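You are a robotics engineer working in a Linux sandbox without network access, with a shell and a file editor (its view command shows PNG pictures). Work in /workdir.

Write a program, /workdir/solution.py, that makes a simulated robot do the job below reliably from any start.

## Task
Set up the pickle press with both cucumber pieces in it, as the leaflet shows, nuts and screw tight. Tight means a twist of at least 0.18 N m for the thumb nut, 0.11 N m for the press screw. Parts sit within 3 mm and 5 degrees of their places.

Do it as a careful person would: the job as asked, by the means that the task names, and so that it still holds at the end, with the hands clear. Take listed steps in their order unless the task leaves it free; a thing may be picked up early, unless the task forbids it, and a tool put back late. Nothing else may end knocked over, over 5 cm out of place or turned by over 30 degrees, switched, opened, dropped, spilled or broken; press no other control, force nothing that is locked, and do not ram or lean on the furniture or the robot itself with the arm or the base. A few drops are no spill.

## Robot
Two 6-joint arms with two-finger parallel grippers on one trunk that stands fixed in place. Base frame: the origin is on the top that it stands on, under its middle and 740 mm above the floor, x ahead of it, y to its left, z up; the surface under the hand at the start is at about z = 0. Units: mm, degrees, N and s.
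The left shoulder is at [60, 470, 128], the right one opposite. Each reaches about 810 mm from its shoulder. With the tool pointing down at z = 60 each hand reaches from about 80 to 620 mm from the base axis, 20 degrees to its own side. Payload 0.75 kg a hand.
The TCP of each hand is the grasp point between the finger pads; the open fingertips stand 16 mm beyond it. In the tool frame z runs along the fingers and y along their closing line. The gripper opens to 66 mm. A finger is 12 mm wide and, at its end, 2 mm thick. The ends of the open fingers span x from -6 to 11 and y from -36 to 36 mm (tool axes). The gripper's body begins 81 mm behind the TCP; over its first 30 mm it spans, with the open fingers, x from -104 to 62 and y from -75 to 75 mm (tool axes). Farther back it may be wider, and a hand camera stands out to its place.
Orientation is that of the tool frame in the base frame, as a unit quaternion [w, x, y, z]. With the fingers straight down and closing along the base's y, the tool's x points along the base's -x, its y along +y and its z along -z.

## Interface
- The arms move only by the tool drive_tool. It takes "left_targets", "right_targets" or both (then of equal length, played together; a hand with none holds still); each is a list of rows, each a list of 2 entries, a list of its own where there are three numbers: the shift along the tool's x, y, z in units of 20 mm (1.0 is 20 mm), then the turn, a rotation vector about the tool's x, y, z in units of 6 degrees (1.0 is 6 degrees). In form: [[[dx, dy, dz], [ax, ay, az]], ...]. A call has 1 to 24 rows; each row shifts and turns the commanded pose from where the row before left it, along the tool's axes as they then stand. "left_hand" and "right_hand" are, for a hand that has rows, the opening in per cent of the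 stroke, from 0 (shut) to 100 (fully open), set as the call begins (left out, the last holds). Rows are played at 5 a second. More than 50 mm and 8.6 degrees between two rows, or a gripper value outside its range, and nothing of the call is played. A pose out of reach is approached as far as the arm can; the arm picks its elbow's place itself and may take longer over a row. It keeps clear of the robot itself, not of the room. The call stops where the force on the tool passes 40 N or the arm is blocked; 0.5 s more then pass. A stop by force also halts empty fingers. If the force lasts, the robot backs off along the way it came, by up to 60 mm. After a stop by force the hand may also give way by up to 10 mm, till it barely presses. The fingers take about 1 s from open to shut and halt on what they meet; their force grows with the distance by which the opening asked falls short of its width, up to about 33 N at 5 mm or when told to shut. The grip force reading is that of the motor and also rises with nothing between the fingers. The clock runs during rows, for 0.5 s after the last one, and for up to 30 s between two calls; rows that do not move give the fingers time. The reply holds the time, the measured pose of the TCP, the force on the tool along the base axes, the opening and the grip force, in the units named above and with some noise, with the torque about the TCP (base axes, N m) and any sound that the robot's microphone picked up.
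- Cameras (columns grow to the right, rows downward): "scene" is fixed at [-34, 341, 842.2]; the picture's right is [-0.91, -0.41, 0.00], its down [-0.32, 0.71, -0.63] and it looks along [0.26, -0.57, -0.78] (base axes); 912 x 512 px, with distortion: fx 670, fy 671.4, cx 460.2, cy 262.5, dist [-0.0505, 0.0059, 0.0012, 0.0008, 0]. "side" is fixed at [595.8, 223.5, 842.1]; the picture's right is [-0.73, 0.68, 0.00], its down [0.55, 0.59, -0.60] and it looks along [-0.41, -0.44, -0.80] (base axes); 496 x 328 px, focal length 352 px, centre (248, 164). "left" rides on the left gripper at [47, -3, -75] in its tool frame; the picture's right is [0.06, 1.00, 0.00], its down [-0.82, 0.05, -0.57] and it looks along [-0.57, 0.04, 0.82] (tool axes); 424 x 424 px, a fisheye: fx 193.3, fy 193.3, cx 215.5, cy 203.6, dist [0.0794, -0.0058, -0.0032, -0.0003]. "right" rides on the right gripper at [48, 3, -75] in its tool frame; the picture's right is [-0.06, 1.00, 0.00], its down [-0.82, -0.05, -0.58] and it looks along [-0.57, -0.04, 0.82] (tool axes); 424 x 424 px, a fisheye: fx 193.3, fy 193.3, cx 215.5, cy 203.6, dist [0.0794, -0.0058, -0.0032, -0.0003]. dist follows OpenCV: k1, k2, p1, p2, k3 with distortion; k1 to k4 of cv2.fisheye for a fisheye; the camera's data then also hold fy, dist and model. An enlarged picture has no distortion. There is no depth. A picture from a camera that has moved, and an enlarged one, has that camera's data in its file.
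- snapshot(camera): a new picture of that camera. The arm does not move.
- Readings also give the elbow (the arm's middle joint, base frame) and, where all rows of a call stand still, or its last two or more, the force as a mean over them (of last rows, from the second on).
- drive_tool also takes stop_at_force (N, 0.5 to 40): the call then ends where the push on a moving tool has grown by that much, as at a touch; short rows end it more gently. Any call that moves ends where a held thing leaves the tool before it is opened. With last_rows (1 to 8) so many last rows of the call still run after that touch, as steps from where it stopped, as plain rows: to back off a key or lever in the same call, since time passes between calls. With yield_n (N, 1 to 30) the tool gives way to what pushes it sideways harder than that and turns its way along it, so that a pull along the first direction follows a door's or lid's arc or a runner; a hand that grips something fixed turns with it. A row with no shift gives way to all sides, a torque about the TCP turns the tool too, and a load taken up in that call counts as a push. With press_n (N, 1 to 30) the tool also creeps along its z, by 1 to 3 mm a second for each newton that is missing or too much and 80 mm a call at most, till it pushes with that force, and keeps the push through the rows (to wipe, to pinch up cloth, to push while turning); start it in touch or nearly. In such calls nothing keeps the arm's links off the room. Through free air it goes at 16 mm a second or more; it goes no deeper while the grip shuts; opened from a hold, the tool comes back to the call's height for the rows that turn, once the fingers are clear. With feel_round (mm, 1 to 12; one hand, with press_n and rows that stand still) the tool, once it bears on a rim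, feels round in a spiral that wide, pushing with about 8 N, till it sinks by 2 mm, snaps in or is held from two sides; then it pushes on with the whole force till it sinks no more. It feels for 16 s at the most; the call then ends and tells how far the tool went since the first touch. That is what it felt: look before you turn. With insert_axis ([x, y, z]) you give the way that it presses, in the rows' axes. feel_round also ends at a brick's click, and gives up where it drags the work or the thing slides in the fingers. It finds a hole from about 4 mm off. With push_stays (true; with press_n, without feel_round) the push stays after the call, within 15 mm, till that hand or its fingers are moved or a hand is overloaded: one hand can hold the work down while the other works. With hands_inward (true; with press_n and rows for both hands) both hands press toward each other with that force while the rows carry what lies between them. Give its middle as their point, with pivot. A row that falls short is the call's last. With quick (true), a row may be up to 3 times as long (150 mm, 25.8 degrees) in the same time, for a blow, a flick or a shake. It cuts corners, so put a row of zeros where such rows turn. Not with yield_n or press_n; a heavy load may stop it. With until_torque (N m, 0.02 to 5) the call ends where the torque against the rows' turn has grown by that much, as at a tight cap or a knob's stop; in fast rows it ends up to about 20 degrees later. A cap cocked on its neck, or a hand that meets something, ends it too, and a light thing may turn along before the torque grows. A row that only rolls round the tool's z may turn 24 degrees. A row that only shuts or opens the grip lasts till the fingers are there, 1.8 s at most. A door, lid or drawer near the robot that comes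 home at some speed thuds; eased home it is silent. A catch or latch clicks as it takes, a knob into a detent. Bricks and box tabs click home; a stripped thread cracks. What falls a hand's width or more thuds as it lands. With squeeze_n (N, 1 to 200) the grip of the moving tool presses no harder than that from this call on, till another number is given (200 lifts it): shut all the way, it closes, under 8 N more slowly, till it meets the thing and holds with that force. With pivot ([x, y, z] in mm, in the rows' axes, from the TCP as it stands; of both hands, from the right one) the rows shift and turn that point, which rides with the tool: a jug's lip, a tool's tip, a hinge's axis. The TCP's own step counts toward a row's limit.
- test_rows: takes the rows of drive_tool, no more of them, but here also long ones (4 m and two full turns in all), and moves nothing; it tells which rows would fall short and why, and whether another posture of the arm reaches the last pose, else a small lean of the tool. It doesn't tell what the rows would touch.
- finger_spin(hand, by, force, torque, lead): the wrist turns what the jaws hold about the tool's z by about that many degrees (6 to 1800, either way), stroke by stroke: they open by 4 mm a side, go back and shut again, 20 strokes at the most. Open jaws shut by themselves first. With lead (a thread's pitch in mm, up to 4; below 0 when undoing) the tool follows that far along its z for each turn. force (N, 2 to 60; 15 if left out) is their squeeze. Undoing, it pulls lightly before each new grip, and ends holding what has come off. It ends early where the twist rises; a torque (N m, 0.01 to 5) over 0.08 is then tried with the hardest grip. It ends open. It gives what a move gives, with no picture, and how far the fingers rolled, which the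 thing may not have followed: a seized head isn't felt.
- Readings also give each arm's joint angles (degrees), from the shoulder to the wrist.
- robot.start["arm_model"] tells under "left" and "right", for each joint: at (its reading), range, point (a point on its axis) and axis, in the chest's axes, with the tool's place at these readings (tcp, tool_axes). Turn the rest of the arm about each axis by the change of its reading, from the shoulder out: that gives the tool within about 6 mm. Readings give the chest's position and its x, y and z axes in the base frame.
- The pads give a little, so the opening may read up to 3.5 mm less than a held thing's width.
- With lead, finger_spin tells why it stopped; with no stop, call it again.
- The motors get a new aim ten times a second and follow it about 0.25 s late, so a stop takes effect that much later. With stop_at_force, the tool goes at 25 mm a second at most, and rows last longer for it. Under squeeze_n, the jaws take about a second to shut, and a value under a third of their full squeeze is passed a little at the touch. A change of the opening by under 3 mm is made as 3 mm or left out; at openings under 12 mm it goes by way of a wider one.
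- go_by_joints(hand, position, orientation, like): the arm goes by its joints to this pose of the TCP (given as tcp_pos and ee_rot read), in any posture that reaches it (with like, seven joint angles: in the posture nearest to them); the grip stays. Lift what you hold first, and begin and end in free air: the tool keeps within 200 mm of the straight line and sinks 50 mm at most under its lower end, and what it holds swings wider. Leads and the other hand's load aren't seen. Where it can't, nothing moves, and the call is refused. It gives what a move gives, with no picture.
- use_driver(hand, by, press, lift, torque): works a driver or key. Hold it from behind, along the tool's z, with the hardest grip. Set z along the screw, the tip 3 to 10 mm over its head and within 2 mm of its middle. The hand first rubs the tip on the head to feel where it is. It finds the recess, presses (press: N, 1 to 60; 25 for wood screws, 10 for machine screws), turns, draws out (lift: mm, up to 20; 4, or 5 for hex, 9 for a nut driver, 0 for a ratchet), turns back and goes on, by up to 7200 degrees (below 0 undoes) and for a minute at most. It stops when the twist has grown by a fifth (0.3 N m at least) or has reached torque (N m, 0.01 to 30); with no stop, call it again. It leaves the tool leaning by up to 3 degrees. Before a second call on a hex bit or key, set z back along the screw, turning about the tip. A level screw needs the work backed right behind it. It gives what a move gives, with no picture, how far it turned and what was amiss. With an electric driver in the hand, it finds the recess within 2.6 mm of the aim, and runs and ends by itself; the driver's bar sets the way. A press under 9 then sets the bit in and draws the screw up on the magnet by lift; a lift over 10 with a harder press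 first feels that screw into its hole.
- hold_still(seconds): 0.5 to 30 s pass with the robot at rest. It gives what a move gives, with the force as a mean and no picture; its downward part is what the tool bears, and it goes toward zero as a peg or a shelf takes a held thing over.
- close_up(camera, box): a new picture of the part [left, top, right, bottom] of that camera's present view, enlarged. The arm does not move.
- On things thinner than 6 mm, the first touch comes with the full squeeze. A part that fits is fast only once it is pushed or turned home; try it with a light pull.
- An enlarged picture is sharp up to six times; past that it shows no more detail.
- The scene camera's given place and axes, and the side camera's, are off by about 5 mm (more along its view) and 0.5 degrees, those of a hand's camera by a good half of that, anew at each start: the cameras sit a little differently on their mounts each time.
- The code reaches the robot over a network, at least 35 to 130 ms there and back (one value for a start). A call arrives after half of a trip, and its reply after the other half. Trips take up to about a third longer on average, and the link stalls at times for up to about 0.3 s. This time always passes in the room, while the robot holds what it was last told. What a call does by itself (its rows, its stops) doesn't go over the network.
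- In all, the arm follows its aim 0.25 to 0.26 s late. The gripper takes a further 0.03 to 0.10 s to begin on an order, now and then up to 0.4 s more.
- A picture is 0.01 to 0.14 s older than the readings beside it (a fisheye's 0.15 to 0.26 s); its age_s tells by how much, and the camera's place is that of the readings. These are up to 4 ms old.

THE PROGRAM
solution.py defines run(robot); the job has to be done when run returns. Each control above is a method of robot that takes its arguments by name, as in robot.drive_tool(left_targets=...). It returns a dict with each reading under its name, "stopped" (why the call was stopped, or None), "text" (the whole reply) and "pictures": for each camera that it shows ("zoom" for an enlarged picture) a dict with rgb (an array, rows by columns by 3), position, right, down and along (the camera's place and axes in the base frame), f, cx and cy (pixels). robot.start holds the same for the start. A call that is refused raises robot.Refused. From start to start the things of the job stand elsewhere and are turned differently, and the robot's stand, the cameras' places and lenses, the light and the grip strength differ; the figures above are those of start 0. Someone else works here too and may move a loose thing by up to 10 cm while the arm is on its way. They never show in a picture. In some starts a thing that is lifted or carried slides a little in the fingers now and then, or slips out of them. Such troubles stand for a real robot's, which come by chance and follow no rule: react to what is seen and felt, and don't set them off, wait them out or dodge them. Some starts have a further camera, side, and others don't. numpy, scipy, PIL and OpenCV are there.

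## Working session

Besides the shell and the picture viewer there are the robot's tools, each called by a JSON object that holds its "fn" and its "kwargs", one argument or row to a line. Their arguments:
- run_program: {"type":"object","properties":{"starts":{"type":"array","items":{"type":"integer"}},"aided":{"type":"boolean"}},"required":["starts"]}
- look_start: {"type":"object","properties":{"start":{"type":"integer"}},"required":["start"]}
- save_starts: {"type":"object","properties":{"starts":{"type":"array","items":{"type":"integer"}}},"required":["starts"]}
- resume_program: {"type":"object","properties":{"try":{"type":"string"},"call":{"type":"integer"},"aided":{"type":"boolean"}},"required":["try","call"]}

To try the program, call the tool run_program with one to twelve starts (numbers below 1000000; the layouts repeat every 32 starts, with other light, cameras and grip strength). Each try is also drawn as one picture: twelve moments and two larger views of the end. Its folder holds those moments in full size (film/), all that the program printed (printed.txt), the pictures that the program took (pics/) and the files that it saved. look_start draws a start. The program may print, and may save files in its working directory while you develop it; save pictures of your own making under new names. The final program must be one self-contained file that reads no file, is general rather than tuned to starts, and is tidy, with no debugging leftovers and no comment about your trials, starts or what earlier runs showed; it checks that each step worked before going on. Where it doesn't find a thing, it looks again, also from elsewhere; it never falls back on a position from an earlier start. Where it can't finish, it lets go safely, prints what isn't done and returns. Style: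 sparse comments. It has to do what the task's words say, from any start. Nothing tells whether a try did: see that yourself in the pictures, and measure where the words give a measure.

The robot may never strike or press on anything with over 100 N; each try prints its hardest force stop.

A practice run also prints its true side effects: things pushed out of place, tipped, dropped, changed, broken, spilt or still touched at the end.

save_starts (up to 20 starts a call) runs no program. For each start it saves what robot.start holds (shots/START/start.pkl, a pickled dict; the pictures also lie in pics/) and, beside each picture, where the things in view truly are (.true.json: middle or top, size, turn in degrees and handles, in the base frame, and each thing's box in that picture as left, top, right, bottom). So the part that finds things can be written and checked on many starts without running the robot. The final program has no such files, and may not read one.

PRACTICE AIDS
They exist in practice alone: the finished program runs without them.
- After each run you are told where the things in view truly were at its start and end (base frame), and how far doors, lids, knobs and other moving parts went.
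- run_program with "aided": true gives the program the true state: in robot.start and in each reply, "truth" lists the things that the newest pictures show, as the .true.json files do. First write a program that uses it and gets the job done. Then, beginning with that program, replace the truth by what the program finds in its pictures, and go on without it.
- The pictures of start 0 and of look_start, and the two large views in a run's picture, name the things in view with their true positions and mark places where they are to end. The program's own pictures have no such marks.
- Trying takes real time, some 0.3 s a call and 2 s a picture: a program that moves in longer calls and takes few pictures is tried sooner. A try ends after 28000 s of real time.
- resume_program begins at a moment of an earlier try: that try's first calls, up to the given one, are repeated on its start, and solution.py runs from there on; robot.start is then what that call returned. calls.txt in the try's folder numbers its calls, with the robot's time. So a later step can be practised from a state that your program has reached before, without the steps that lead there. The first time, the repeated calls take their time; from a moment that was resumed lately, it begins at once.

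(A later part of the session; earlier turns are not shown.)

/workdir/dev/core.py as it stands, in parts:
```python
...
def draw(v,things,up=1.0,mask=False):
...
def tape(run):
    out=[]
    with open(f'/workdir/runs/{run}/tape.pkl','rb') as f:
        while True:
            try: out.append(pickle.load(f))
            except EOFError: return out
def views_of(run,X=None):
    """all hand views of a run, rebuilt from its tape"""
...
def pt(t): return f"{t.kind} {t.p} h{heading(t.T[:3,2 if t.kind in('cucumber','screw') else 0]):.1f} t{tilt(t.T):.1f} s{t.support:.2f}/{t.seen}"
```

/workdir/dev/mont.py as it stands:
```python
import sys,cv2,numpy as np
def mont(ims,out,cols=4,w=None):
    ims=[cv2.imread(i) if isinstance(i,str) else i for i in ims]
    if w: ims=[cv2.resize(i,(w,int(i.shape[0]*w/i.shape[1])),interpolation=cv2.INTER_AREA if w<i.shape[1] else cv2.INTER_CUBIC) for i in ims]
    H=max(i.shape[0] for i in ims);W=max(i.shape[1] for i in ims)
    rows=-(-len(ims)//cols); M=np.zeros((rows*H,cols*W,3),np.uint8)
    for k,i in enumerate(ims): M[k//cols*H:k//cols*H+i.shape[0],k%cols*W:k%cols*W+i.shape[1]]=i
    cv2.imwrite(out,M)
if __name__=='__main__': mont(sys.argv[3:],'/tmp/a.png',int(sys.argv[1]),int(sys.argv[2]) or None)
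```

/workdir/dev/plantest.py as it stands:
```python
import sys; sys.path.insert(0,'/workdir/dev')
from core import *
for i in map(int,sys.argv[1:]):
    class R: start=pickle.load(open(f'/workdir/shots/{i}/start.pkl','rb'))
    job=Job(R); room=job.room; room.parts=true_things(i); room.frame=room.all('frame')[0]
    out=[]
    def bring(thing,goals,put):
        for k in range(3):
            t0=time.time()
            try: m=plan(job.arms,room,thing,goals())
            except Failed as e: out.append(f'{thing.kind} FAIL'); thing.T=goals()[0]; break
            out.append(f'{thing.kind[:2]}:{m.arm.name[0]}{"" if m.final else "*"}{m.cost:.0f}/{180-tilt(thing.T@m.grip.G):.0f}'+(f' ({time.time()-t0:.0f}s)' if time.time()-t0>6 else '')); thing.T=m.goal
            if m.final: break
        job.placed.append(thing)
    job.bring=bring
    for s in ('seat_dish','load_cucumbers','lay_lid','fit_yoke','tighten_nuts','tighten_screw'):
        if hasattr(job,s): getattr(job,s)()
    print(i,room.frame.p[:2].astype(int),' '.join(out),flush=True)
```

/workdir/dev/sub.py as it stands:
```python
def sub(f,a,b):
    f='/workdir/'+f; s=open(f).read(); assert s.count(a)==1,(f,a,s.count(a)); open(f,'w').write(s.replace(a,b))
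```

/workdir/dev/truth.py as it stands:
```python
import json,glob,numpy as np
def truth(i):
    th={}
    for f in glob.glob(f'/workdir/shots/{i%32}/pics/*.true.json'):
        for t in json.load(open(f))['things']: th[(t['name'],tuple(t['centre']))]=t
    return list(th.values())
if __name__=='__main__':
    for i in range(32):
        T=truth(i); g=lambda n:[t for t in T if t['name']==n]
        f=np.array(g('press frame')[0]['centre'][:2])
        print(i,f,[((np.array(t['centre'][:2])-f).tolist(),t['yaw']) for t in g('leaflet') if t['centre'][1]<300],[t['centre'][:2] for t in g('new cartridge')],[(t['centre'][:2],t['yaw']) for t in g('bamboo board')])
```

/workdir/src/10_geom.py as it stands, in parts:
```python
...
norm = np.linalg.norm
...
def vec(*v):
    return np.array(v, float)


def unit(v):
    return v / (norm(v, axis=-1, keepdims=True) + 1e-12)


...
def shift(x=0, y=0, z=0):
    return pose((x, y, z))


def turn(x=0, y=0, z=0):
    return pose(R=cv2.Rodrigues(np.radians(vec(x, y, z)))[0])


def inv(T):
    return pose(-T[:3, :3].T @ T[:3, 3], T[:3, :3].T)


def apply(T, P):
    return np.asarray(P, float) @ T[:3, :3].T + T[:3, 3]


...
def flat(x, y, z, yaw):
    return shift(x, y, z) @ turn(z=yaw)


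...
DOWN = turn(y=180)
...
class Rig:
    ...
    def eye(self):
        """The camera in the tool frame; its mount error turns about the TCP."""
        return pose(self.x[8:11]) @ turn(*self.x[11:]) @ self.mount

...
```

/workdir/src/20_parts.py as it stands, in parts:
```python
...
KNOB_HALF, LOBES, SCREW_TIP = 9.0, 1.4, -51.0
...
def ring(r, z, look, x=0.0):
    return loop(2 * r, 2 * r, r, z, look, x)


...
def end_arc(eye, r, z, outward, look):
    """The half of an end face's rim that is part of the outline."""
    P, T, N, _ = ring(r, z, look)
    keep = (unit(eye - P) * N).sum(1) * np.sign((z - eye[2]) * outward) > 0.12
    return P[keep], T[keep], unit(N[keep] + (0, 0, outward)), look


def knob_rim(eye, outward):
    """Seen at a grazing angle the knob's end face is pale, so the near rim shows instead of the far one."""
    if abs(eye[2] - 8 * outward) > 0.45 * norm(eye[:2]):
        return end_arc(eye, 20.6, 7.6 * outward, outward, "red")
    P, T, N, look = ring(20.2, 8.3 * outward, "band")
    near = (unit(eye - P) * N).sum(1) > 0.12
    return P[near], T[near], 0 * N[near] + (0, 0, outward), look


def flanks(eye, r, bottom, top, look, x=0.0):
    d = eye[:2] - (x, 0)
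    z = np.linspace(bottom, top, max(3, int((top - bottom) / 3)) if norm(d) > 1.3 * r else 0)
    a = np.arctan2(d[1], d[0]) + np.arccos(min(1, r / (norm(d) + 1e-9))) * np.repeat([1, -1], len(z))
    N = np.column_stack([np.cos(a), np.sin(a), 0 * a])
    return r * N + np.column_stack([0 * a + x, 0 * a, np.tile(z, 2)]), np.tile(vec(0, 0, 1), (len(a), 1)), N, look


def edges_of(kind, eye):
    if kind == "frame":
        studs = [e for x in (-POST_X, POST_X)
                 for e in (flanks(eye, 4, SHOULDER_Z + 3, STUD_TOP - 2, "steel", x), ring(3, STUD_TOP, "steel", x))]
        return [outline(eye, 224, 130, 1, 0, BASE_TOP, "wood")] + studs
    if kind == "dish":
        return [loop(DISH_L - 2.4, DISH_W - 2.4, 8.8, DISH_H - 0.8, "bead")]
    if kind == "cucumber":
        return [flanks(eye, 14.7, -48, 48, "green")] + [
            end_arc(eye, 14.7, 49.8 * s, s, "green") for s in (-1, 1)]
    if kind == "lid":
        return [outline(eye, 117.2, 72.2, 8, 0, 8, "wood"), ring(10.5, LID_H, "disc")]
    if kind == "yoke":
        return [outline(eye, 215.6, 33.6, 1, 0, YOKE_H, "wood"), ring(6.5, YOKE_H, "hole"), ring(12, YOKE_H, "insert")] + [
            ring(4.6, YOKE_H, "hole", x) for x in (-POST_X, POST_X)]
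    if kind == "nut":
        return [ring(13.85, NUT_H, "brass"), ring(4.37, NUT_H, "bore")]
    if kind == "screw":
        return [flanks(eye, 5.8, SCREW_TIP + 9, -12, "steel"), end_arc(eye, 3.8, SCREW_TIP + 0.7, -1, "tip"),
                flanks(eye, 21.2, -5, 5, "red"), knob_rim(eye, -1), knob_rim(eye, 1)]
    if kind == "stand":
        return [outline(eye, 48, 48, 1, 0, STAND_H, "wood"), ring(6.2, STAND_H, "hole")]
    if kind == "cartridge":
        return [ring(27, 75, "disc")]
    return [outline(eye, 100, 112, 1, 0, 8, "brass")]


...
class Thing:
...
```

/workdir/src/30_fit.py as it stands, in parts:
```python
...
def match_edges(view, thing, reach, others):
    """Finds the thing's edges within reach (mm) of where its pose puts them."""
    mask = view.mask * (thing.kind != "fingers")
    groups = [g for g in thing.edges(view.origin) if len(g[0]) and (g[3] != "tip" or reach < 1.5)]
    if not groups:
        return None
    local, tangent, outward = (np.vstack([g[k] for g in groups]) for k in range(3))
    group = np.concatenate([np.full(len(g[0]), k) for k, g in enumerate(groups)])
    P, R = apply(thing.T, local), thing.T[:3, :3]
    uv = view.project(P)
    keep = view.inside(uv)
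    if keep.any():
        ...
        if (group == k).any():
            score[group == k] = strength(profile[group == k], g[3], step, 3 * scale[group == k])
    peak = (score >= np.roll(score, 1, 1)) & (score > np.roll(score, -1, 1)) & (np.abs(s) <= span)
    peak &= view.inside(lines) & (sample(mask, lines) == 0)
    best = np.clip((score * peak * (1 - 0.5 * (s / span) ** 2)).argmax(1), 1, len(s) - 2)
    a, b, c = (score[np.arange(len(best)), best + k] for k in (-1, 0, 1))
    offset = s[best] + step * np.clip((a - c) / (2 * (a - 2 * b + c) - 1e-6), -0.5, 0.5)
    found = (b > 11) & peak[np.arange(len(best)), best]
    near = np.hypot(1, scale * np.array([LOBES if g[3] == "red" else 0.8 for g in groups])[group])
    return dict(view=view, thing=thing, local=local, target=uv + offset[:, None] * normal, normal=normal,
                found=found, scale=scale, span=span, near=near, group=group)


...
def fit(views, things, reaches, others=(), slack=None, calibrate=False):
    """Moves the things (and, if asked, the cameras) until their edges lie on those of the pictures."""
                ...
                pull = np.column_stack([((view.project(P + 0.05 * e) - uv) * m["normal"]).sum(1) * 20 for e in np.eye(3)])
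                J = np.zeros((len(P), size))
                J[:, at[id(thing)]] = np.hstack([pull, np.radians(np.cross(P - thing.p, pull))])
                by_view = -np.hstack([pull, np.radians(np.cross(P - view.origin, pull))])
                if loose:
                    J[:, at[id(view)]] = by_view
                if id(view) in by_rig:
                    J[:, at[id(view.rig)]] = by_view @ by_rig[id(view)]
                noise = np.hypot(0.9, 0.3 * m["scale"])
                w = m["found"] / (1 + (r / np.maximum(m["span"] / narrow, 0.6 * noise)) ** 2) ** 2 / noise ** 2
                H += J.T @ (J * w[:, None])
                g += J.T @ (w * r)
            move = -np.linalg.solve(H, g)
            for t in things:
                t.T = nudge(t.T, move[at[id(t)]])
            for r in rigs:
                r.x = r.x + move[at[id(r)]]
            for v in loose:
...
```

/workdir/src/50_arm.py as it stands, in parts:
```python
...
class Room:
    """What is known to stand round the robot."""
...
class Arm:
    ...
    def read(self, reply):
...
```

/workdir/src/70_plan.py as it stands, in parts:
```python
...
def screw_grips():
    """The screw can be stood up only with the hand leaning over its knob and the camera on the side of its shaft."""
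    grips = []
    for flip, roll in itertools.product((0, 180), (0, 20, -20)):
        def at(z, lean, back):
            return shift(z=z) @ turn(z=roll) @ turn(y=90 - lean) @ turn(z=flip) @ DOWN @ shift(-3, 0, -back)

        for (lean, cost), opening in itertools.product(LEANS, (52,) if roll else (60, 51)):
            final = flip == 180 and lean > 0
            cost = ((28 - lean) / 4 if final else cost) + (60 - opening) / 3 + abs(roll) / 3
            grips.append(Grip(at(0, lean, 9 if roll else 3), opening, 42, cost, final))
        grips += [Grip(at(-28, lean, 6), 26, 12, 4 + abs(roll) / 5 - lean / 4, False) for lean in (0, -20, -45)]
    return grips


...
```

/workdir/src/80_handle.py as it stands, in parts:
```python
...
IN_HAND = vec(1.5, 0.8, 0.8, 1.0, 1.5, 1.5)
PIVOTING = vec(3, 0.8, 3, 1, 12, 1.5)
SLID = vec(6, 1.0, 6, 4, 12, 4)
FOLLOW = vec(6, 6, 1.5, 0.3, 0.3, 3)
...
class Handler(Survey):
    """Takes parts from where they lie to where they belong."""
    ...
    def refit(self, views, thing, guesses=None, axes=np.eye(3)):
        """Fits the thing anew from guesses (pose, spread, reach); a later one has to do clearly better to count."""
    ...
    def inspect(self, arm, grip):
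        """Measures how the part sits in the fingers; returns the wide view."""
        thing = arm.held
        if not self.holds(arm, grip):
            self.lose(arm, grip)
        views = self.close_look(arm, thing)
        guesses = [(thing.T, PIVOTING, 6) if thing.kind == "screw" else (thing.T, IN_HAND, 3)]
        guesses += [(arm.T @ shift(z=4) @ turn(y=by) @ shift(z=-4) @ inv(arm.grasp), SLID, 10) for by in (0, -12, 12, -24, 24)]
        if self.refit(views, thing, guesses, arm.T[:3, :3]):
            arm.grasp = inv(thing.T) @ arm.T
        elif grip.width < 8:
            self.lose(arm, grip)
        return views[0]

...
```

{"fn": "resume_program", "kwargs": {
  "try": "023_start37",
  "call": 394,
  "aided": true
}}

```text
start 37: the program ran to its end; ended at 754 s after 77 calls; force stops 0; side effects: press screw is still touched; picture: runs/030_start37/film.png
truly, at the start (base frame, mm): enamel dish middle [410.0, 156.0, 25.0], turned 107.0 degrees; cucumber piece middle [94.0, 45.0, 15.0], turned 126.0 degrees; cucumber piece middle [284.0, 94.0, 21.0], turned -75.0 degrees; drop lid middle [410.0, -412.0, 15.0], turned -34.0 degrees; yoke bar middle [243.0, -107.0, 8.0], turned -102.0 degrees; thumb nut middle [168.0, -105.0, 8.0], turned 65.0 degrees; thumb nut middle [80.0, -204.0, 8.0], turned -10.0 degrees; press screw middle [192.0, -330.0, 21.0], turned 123.0 degrees; press frame middle [395.0, -120.0, 62.0], turned -90.0 degrees; bamboo board middle [254.0, 86.0, 5.0], turned -75.0 degrees; screw stand middle [300.0, -298.0, 11.0], turned -90.0 degrees; new cartridge middle [335.0, 300.0, 38.0], turned 90.0 degrees; leaflet middle [609.0, -51.0, 133.0], turned -92.0 degrees; lock knob middle [355.0, 470.0, 159.0],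 turned -90.0 degrees; sealing collar middle [355.0, 470.0, 116.0], turned -90.0 degrees; filter housing middle [355.0, 470.0, 87.0], turned 90.0 degrees
truly, at the end (base frame, mm): enamel dish middle [393.0, -116.0, 47.0], turned 88.0 degrees; drop lid middle [394.0, -116.0, 71.0], turned 87.0 degrees; yoke bar middle [393.0, -116.0, 100.0], turned -92.0 degrees; thumb nut middle [390.0, -205.0, 116.0], turned 0.0 degrees; thumb nut middle [396.0, -25.0, 116.0], turned -74.0 degrees; press screw middle [391.0, -110.0, 138.0], turned 137.0 degrees; press frame middle [393.0, -115.0, 62.0], turned -92.0 degrees; lock knob middle [355.0, 470.0, 159.0], turned -90.0 degrees; filter housing middle [355.0, 470.0, 87.0], turned 90.0 degrees; leaflet middle [609.0, -51.0, 133.0], turned -92.0 degrees; stained cartridge middle [355.0, 470.0, 70.0], turned 90.0 degrees; screw stand middle [300.0, -298.0, 11.0], turned -90.0 degrees; new cartridge middle [335.0, 300.0, 38.0], turned 90.0 degrees; bamboo board middle [254.0, 87.0, 5.0], turned -75.0 degrees; leaflet middle [614.0, 500.0, 133.0], turned -90.0 degrees; steel tray middle [335.0, 660.0, 14.0], turned -90.0 degrees
```

```bash
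cd /workdir && cat runs/030_start37/log.txt | sed 's/  */ /g; s/\[ /[/g' | cut -c1-170 | head -90
```

```text
[650.4] PLAN screw [204.6 -347.97 20.8 ] right final=True cost 8.1 lean 17 G [2.06 0. 3.71] goal [399.5 -122.05 154.53]
[658.7] refit #398 True screw [206.17 -347.78 20.4 ] h-57.6 t89.7 s0.83/93 TRUE [192.0, -330.0, 21.0] 123.0
[663.1] picked #401 w 39.0 off [0.86 0.01 -1.04 -0.22 -0.15 -0.03]
[671.4] refit #406 True screw [399.17 -123.26 178.92] h132.5 t6.4 s0.85/72 TRUE [394.0, -121.0, 156.0] 139.0
[671.4] inspect #406 w 39.0 off [-2.94 0.35 1.13 -0.13 -6.74 -0.52] screw [399.17 -123.26 178.92] h132.5 t6.4 s0.85/72 TRUE [394.0, -121.0, 156.0] 139.0
[671.4] refit #406 True yoke [394.97 -115.68 90.86] h87.6 t0.3 s0.82/94 TRUE [392.0, -116.0, 100.0] -92.0
[677.6] settle [0.01 -1.77 -1.17] -> [-0.39 -0.06 0.61 0.43 -0.48 -0.58] 3 True
[682.1] sink False [-2.87 -1.02 -9.6 ] F [-2.8 -3.6 16.2]
[682.1] lower #413 [2.3 4.11 7.99 -3.48 -0.56 2.48] F [-2.8 -3.6 16.2]
[685.8] refit #417 True screw [396.79 -114.81 173.94] h-66.3 t0.8 s0.76/65 TRUE [390.0, -110.0, 152.0] 136.0
[685.8] inspect #417 w 39.0 off [-2.92 0.42 1.07 -0.18 -6.46 -0.07] screw [396.79 -114.81 173.94] h-66.3 t0.8 s0.76/65 TRUE [390.0, -110.0, 152.0] 136.0
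[685.8] refit #417 True yoke [394.83 -116.19 90.83] h87.5 t0.3 s0.83/92 TRUE [392.0, -116.0, 100.0] -92.0
[689.1] settle [0.13 -0.14 -1.72] -> [0.24 -0.03 -0.02 -0.09 -0.12 0.05] 1 True
[693.4] sink False [-2.35 -0.95 -9.47] F [-2.1 -2.6 16.3]
[693.4] lower #422 [0.47 3.51 7.87 -2.89 -2.09 1.14] F [-2.1 -2.6 16.3]
[696.5] refit #426 True screw [395.47 -115.92 172.02] h60.8 t1.2 s0.76/65 TRUE [389.0, -111.0, 149.0] 136.0
[696.5] inspect #426 w 39.0 off [-3.28 0.49 1.34 -0.12 -6.71 -0.55] screw [395.47 -115.92 172.02] h60.8 t1.2 s0.76/65 TRUE [389.0, -111.0, 149.0] 136.0
[696.5] refit #426 True yoke [394.91 -116.32 90.93] h87.6 t0.4 s0.83/92 TRUE [392.0, -116.0, 100.0] -92.0
[700.6] settle [0.48 0.85 -1.65] -> [0.23 0.05 0.87 -0.32 -0.34 -0.59] 2 True
[705.5] sink False [-2.95 -0.97 -9.7 ] F [-2. -3.9 14.2]
[705.5] lower #432 [1.57 2.82 8.15 -2.08 -1.53 1.34] F [-2. -3.9 14.2]
[709.0] refit #436 True screw [396.12 -115.28 171.62] h87.0 t0.1 s0.73/63 TRUE [389.0, -110.0, 149.0] 136.0
[709.0] inspect #436 w 39.0 off [-3.83 0.36 1.75 -0.15 -7.09 -0.33] screw [396.12 -115.28 171.62] h87.0 t0.1 s0.73/63 TRUE [389.0, -110.0, 149.0] 136.0
[709.0] refit #436 True yoke [395.06 -116.21 90.78] h87.6 t0.4 s0.83/94 TRUE [392.0, -116.0, 100.0] -92.0
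[712.3] settle [0.86 0.27 -1.69] -> [0.38 -0.47 0.1 -0.34 0.54 0.46] 1 True
[716.6] sink False [-2.31 -0.95 -10.11] F [-2.6 -3. 16.5]
[716.6] lower #441 [0.19 2.7 8.55 -1.96 -2.38 0.06] F [-2.6 -3. 16.5]
[719.8] refit #445 True screw [395.18 -115.51 171.34] h107.2 t0.8 s0.79/67 TRUE [389.0, -111.0, 149.0] 135.0
[719.8] inspect #445 w 39.0 off [-2.95 0.58 0.6 -0.13 -7.73 -0.46] screw [395.18 -115.51 171.34] h107.2 t0.8 s0.79/67 TRUE [389.0, -111.0, 149.0] 135.0
[719.8] refit #445 True yoke [395.03 -116.08 90.75] h87.6 t0.4 s0.86/95 TRUE [392.0, -116.0, 100.0] -92.0
[727.9] settle [0.4 0.91 -0.17] -> [-0.36 -0.37 -0.81 0.45 -0.46 1.28] 5 True
[732.8] sink False [-2.18 1.98 -5.76] F [-5.8 -9.5 10.4]
[732.8] lower #454 [2.14 1.34 4.14 -3.74 -0.08 -0.91] F [-5.8 -9.5 10.4]
[736.0] refit #458 True screw [393.63 -116.36 173.98] h43.7 t0.9 s0.79/66 TRUE [388.0, -112.0, 152.0] 135.0
[736.0] inspect #458 w 39.0 off [-2.16 0.57 0.36 -0.1 -7.92 -0.74] screw [393.63 -116.36 173.98] h43.7 t0.9 s0.79/66 TRUE [388.0, -112.0, 152.0] 135.0
[736.0] refit #458 True yoke [394.86 -116.1 90.87] h87.6 t0.5 s0.80/88 TRUE [392.0, -116.0, 100.0] -92.0
[739.2] settle [1.44 2.54 1.1 ] -> [0.1 0.11 0.12 -0.18 0.42 0.42] 1 True
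[743.8] sink False [-2.62 -1.16 -9.15] F [-2.5 -2.5 15. ]
[743.8] lower #463 [0.51 3.55 7.56 -2.7 -2.36 0.66] F [-2.5 -2.5 15. ]
[746.9] refit #467 True screw [394.4 -116.18 175.03] h82.6 t0.2 s0.76/63 TRUE [389.0, -112.0, 153.0] 135.0
[746.9] inspect #467 w 39.0 off [-2.06 0.55 0. -0.09 -8.38 -0.74] screw [394.4 -116.18 175.03] h82.6 t0.2 s0.76/63 TRUE [389.0, -112.0, 153.0] 135.0
[746.9] refit #467 True yoke [394.86 -115.98 90.91] h87.7 t0.5 s0.85/93 TRUE [393.0, -116.0, 100.0] -92.0
[753.5] sink False [-3.29 -0.53 -9.06] F [-2.1 -3.6 15.2]
[753.5] lower #471 [1.36 3.15 7.47 -2.96 -2.14 1.46] F [-2.1 -3.6 15.2]
[753.5] Traceback (most recent call last):
 File "trial", line 10, in run
 File "solution.py", line 1633, in tighten_screw
 self.bring(screw, lambda: [yoke.T @ flat(0, 0, SCREW_START - SHOULDER_Z, yaw) for yaw in range(0, 360, 15)], put)
 ~~~~~~~~~~^^^^^^^^^^^^^^^^^^^^^^^^^^^^^^^^^^^^^^^^^^^^^^^^^^^^^^^^^^^^^^^^^^^^^^^^^^^^^^^^^^^^^^^^^^^^^^^^^^^^^^^
 File "solution.py", line 1450, in bring
 elif put(move.arm, move.grip, move.goal):
 ~~~^^^^^^^^^^^^^^^^^^^^^^^^^^^^^^^^
 File "solution.py", line 1627, in put
 goal = self.build_in(arm, grip, goal, 20, 4.5, FINE * (1.2, 1.2, 1, 2, 2, 2), 2.5, trials=trials)
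 File "solution.py", line 1424, in build_in
 raise Failed(f"the {thing.kind} does not go into its place")
<run_path>.Failed: the screw does not go into its place

[753.5] wall 104
```

```bash
cd /workdir && cat > /tmp/t3.py <<'E'
import sys; sys.path.insert(0,'/workdir/dev')
from core import *
run='030_start37'
for n,(name,k,r) in enumerate(tape(run),394):
    if n in (405,410,413,416,422,425,454,457):
        t=r['truth']; t=t if isinstance(t,list) else t['things']; print(n,[(x['centre'],x['yaw'],x['tilt'],x['foot_top_z']) for x in t if x['name']=='press screw'],r.get('right_joint angles'))
arms,V=views_of(run); D={v.n:v for v in V}; H=Handler.__new__(Handler); H.room=Room(); ims=[]
G=[g for g in screw_grips() if g.final and g.opening==60][0].G
for a in (405,416):
    vs=[D[a],D[a+1]]; A=vs[0].tool; s=Thing('screw',A@inv(G)); H.refit(vs,[s][0],[(s.T,PIVOTING,6)],A[:3,:3]); print(pt(s))
    y=Thing('yoke',flat(395,-116,91,87.6)); ims+=[draw(vs[1],[s]),draw(vs[0],[y],1.5)]
mont(ims,'/tmp/a.png',2,640)
E
python3 /tmp/t3.py
```

```text
405 [([394.0, -121.0, 156.0], 139.0, 0, [125.0, 186.0])] None
410 [([389.0, -110.0, 138.0], 136.0, 7, [106.0, 170.0])] [66.9, 41.3, 0.0, 62.7, -60.3, 106.0, 112.3]
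413 [([391.0, -108.0, 138.0], 138.0, 5, [106.0, 170.0])] [67.5, 42.2, 0.0, 63.1, -63.1, 106.0, 110.8]
416 [([390.0, -110.0, 151.0], 136.0, 8, [119.0, 184.0])] None
422 [([390.0, -109.0, 138.0], 137.0, 4, [106.0, 169.0])] [67.6, 42.7, 0.0, 62.8, -63.5, 107.0, 112.3]
425 [([389.0, -111.0, 149.0], 136.0, 7, [116.0, 182.0])] None
454 [([395.0, -116.0, 134.0], 134.0, 4, [102.0, 166.0])] [66.2, 43.3, 0.0, 61.0, -61.2, 107.8, 110.7]
457 [([388.0, -112.0, 152.0], 135.0, 6, [120.0, 184.0])] None
screw [ 399.66 -124.33  179.17] h139.2 t5.4 s0.83/71
screw [ 395.9  -114.27  173.7 ] h-123.2 t0.7 s0.74/62
```

View /tmp/a.png

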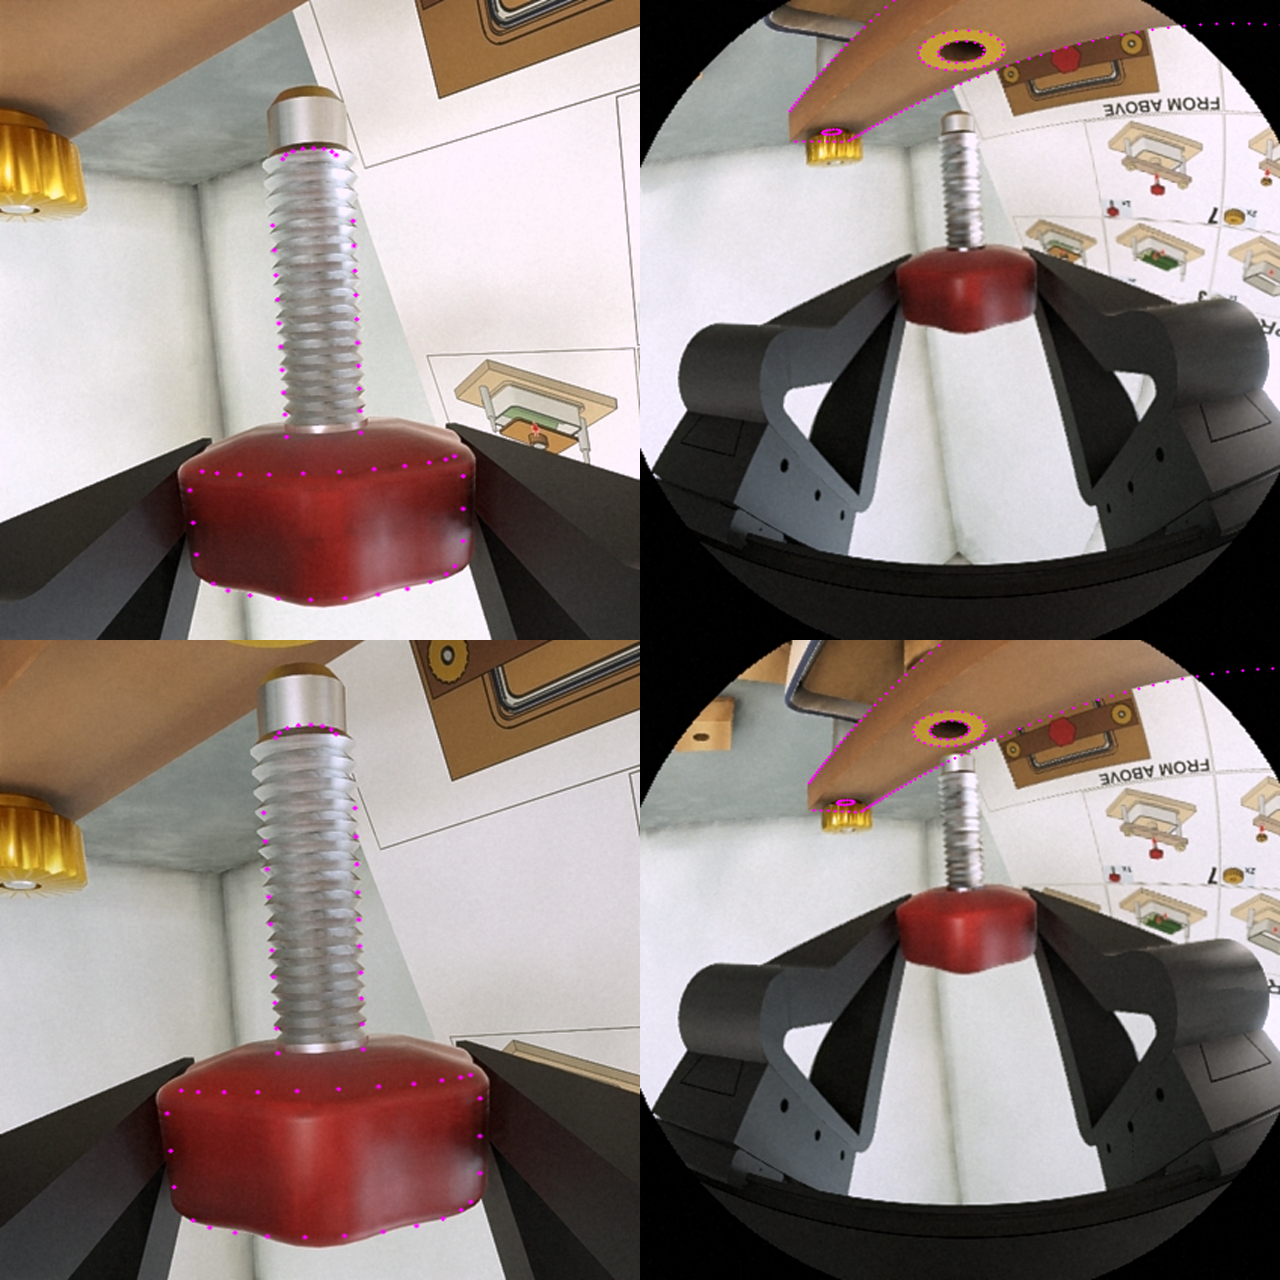

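```bash
cd /workdir && python3 - <<'E'
import sys,re; sys.path.insert(0,'dev')
from sub import sub
sub('src/30_fit.py','(g[3] != "tip" or reach < 1.5)','(g[3] != "tip" or reach < 3.1)')
f='src/20_parts.py'
s=open(f).read(); a=s.index('def knob_rim'); b=s.index('def flanks')
s=s[:a]+'''def knob_rims(eye, outward):
    """At a grazing angle the knob's end face may look pale, and then its near rim shows."""
    slope = (eye[2] * outward - 8) / norm(eye[:2])
    P, T, N, look = ring(20.2, 8.3 * outward, "band")
    near = ((unit(eye - P) * N).sum(1) > 0.12) & (-0.45 < slope < 0.25)
    rims = [(P[near], T[near], 0 * N[near] + (0, 0, outward), look)]
    return rims if -0.45 < slope < 0.05 else rims + [end_arc(eye, 20.6, 7.6 * outward, outward, "red")]


'''+s[b:]
open(f,'w').write(s)
sub(f,'flanks(eye, 21.2, -5, 5, "red"), knob_rim(eye, -1), knob_rim(eye, 1)]','flanks(eye, 21.2, -5, 5, "red")] + knob_rims(eye, -1) + knob_rims(eye, 1)')
f='src/80_handle.py'
sub(f,'''        guesses = [(thing.T, PIVOTING, 6) if thing.kind == "screw" else (thing.T, IN_HAND, 3)]
        guesses += [(arm.T @ shift(z=4) @ turn(y=by) @ shift(z=-4) @ inv(arm.grasp), SLID, 10) for by in (0, -12, 12, -24, 24)]
        if self.refit(views, thing, guesses, arm.T[:3, :3]):''','''        pivoted = [(arm.T @ shift(z=4) @ turn(y=by) @ shift(z=-4) @ inv(arm.grasp), SLID, 10) for by in (0, -12, 12, -24, 24)]
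        if self.refit(views, thing, [(thing.T, IN_HAND, 3)] + pivoted, arm.T[:3, :3]):''')
sub(f,"PIVOTING = vec(3, 0.8, 3, 1, 12, 1.5)\n","")
E
cat > /tmp/t3.py <<'E'
import sys; sys.path.insert(0,'/workdir/dev')
from core import *
for run,L in (('025_start37',((405,15,-7,28),(419,9,-7,28))),('027_start37',((408,3,-7,28),(411,9,-7,28))),('029_start37',((417,1,-7,28),(420,2,-7,28),(425,0,-7,28))),('030_start37',((405,0,-3,16),(416,8,-3,16),(425,7,-3,16),(457,6,-3,16)))):
    arms,V=views_of(run); D={v.n:v for v in V}; Tp=tape(run); n0=V[0].n-[i for i,x in enumerate(Tp) if x[0]=='snapshot'][0]
    for a,tt,dz,lean in L:
        G=turn(y=90) @ turn(z=180) @ DOWN @ turn(y=lean) @ shift(-3, 0, dz); g=G@shift(-1,0,.5)
        t=Tp[a-n0][2]['truth']; t=t if isinstance(t,list) else t['things']; x=[x for x in t if x['name']=='press screw'][0]; ax=(turn(z=x['yaw'])@turn(y=x['tilt']))[:3,2]; tip=vec(*x['centre'])-30*ax
        vs=[D[a],D[a+1]]; out=[]; A=vs[0].tool; d=unit(A[:3,2]*(1,1,0))
        for T,sg,r in [(A@inv(g),IN_HAND,3)]+[(A @ shift(z=4) @ turn(y=by) @ shift(z=-4) @ inv(g), SLID, 10) for by in (0, -12, 12, -24, 24)]:
            s=Thing('screw',T,sg); s.axes=A[:3,:3]; fit(vs,[s],np.geomspace(r,1.1,2+int(np.log2(r))))
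            out.append(f'{np.degrees((ax-s.T[:3,2])@d):.0f}d {(apply(s.T,(0,0,SCREW_TIP))-tip-(2.3,0,0))@d:.1f} {s.seen}/{s.support:.2f}')
        print(run[:3],a,' | '.join(out))
E
python3 /tmp/t3.py
```

```text
025 405 -15d -24.3 36/0.40 | -4d -19.8 41/0.53 | -2d -3.6 77/0.89 | -24d -43.0 47/0.56 | -0d -2.6 81/0.93 | -32d -24.1 64/0.54
025 419 -16d -24.4 41/0.50 | 7d -1.9 53/0.75 | -1d -2.7 81/0.89 | -1d -2.9 82/0.90 | -1d -2.6 83/0.87 | -33d -25.6 69/0.62
027 408 -2d -2.2 85/0.97 | -1d -2.0 85/0.97 | -1d -1.9 85/0.97 | -1d -2.1 85/0.97 | -1d -1.7 85/0.97 | -1d -2.2 85/0.97
027 411 -2d -1.0 82/0.93 | -1d -0.6 84/0.95 | -1d -0.7 82/0.93 | -1d -0.7 82/0.94 | -1d -0.6 82/0.93 | -2d -0.8 84/0.95
029 417 -2d -2.3 85/0.97 | -1d -2.2 85/0.97 | -1d -2.2 84/0.95 | -1d -2.3 85/0.97 | -1d -2.2 84/0.95 | -1d -2.3 85/0.97
029 420 -3d -2.6 83/0.95 | -3d -2.6 83/0.94 | -3d -2.6 83/0.95 | -3d -2.6 83/0.95 | -3d -2.6 83/0.95 | -3d -2.7 83/0.94
029 425 -2d -1.7 85/0.99 | -1d -1.6 85/0.99 | -1d -1.6 85/0.99 | -1d -1.7 85/0.99 | -1d -1.6 85/0.99 | -1d -1.6 85/0.99
030 405 -1d 0.6 67/0.82 | 23d 14.5 62/0.82 | 20d 13.5 59/0.74 | -7d 0.3 69/0.78 | 26d 20.2 56/0.75 | -4d -0.4 77/0.79
030 416 -16d -7.3 65/0.79 | -1d -2.1 55/0.70 | 0d -1.0 51/0.65 | -19d -8.6 78/0.80 | 11d 9.4 55/0.74 | -19d -8.7 78/0.80
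030 425 -14d -6.5 61/0.74 | -1d -3.9 59/0.76 | -1d -3.9 59/0.75 | -18d -8.3 77/0.79 | 11d 12.1 57/0.76 | -21d -7.3 65/0.75
030 457 -13d -5.7 69/0.84 | -2d -3.7 62/0.78 | 2d 0.4 55/0.70 | -8d 0.3 57/0.68 | 11d 9.0 55/0.73 | -13d -5.8 68/0.83
```

```bash
cd /workdir && python3 - <<'E'
import sys,re; sys.path.insert(0,'dev')
from sub import sub
f='src/30_fit.py'
sub(f,'''    near = np.hypot(1, scale * np.array([LOBES if g[3] == "red" else 0.8 for g in groups])[group])
''','''    lobed = np.array([g[3] == "red" for g in groups])[group]
    noise, near = np.hypot(0.9, scale * np.where(lobed, LOBES, 0.3)), np.hypot(1, scale * np.where(lobed, LOBES, 0.8))
''')
sub(f,"span=span, near=near,","span=span, noise=noise, near=near,")
sub(f,'''                noise = np.hypot(0.9, 0.3 * m["scale"])
                w = m["found"] / (1 + (r / np.maximum(m["span"] / narrow, 0.6 * noise)) ** 2) ** 2 / noise ** 2''','''                w = m["found"] / (1 + (r / np.maximum(m["span"] / narrow, 0.6 * m["noise"])) ** 2) ** 2 / m["noise"] ** 2''')
sub('src/20_parts.py',"(-0.45 < slope < 0.25)","(-0.45 < slope < (0.25 if outward > 0 else 0.05))")
f='src/70_plan.py'
sub(f,"final = flip == 180 and lean > 0","final = flip == 180 and lean > 20")
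sub(f,"cost = ((28 - lean) / 4 if final else cost) + (60","cost = cost * (not final) + (60")
E
python3 /tmp/t3.py; python3 dev/plantest.py 1 5 8 10 13 17 19 23 | sed 's/di:.*nu:[^ ]*//'
```

```text
025 405 -15d -24.3 36/0.40 | -4d -19.8 41/0.53 | 0d -2.5 91/0.85 | -29d -43.6 37/0.55 | 0d -2.9 83/0.84 | -38d -54.7 35/0.38
025 419 -16d -24.4 41/0.50 | -0d -3.2 79/0.91 | -0d -3.0 81/0.85 | -21d -12.0 55/0.56 | -0d -3.1 80/0.86 | -22d -16.3 53/0.57
027 408 -2d -2.2 85/0.97 | -1d -2.0 85/0.97 | -1d -1.9 85/0.97 | -1d -2.0 84/0.95 | -1d -1.9 85/0.97 | -1d -2.0 84/0.95
027 411 -2d -1.0 82/0.93 | -1d -0.6 84/0.95 | -1d -0.7 82/0.93 | -2d -0.8 86/0.98 | 0d 0.2 76/0.86 | -8d -5.1 79/0.86
029 417 -2d -2.3 85/0.97 | -1d -2.2 85/0.97 | -1d -2.2 84/0.95 | -3d -3.5 80/0.90 | -1d -2.2 85/0.97 | -1d -2.3 85/0.97
029 420 -3d -2.6 83/0.95 | -3d -2.6 83/0.94 | -3d -2.6 83/0.95 | -3d -2.6 84/0.95 | -3d -2.6 83/0.95 | -3d -2.6 83/0.95
029 425 -2d -1.7 85/0.99 | -1d -1.6 85/0.99 | -1d -1.6 85/0.99 | -1d -1.6 85/0.99 | -1d -1.6 84/0.98 | -1d -1.6 85/0.99
030 405 -0d 0.7 60/0.86 | 5d 9.3 66/0.90 | 20d 13.5 59/0.74 | -9d 3.2 83/0.88 | 28d 17.8 59/0.80 | -9d 3.1 85/0.90
030 416 -15d -7.2 63/0.90 | -9d 1.1 61/0.84 | 0d -1.0 51/0.65 | -19d -8.4 75/0.88 | 11d 9.4 55/0.74 | -26d -5.9 82/0.87
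030 425 -14d -6.5 61/0.87 | -8d 1.6 67/0.94 | -1d -3.9 59/0.75 | -22d -3.9 86/0.91 | 11d 9.5 63/0.84 | -23d -4.7 85/0.90
030 457 -13d -5.8 64/0.91 | -6d 2.8 64/0.88 | 2d 0.4 55/0.70 | -19d -1.1 75/0.83 | 11d 9.0 55/0.73 | -20d -1.4 77/0.86
1 [295 -70]  sc:r11/34
5 [ 395 -120]  sc:r11/28
8 [345 -70]  sc:l13/34
10 [345 -70]  sc:r21/34
13 [345 -70]  sc:r12/34
17 [ 345 -120]  sc:r15/34
19 [345 -70]  sc:r18/34
23 [ 395 -120]  sc:r14/28
```

```bash
cd /workdir && ls && wc -l src/*.py dev/*.py
```

```text
dev
pics
runs
shots
solution.py
src
start0
   261 src/10_geom.py
   202 src/20_parts.py
   132 src/30_fit.py
   112 src/40_find.py
   296 src/50_arm.py
   106 src/60_survey.py
   129 src/70_plan.py
   215 src/80_handle.py
    92 src/85_thread.py
   120 src/90_steps.py
    84 dev/ba0.py
     5 dev/build.py
    89 dev/core.py
    76 dev/hooks.py
    45 dev/lib0.py
     9 dev/mont.py
    18 dev/plantest.py
     5 dev/show.py
     2 dev/sub.py
    17 dev/trial.py
    11 dev/truth.py
    56 dev/vis0.py
    19 dev/x.py
  2101 total
```

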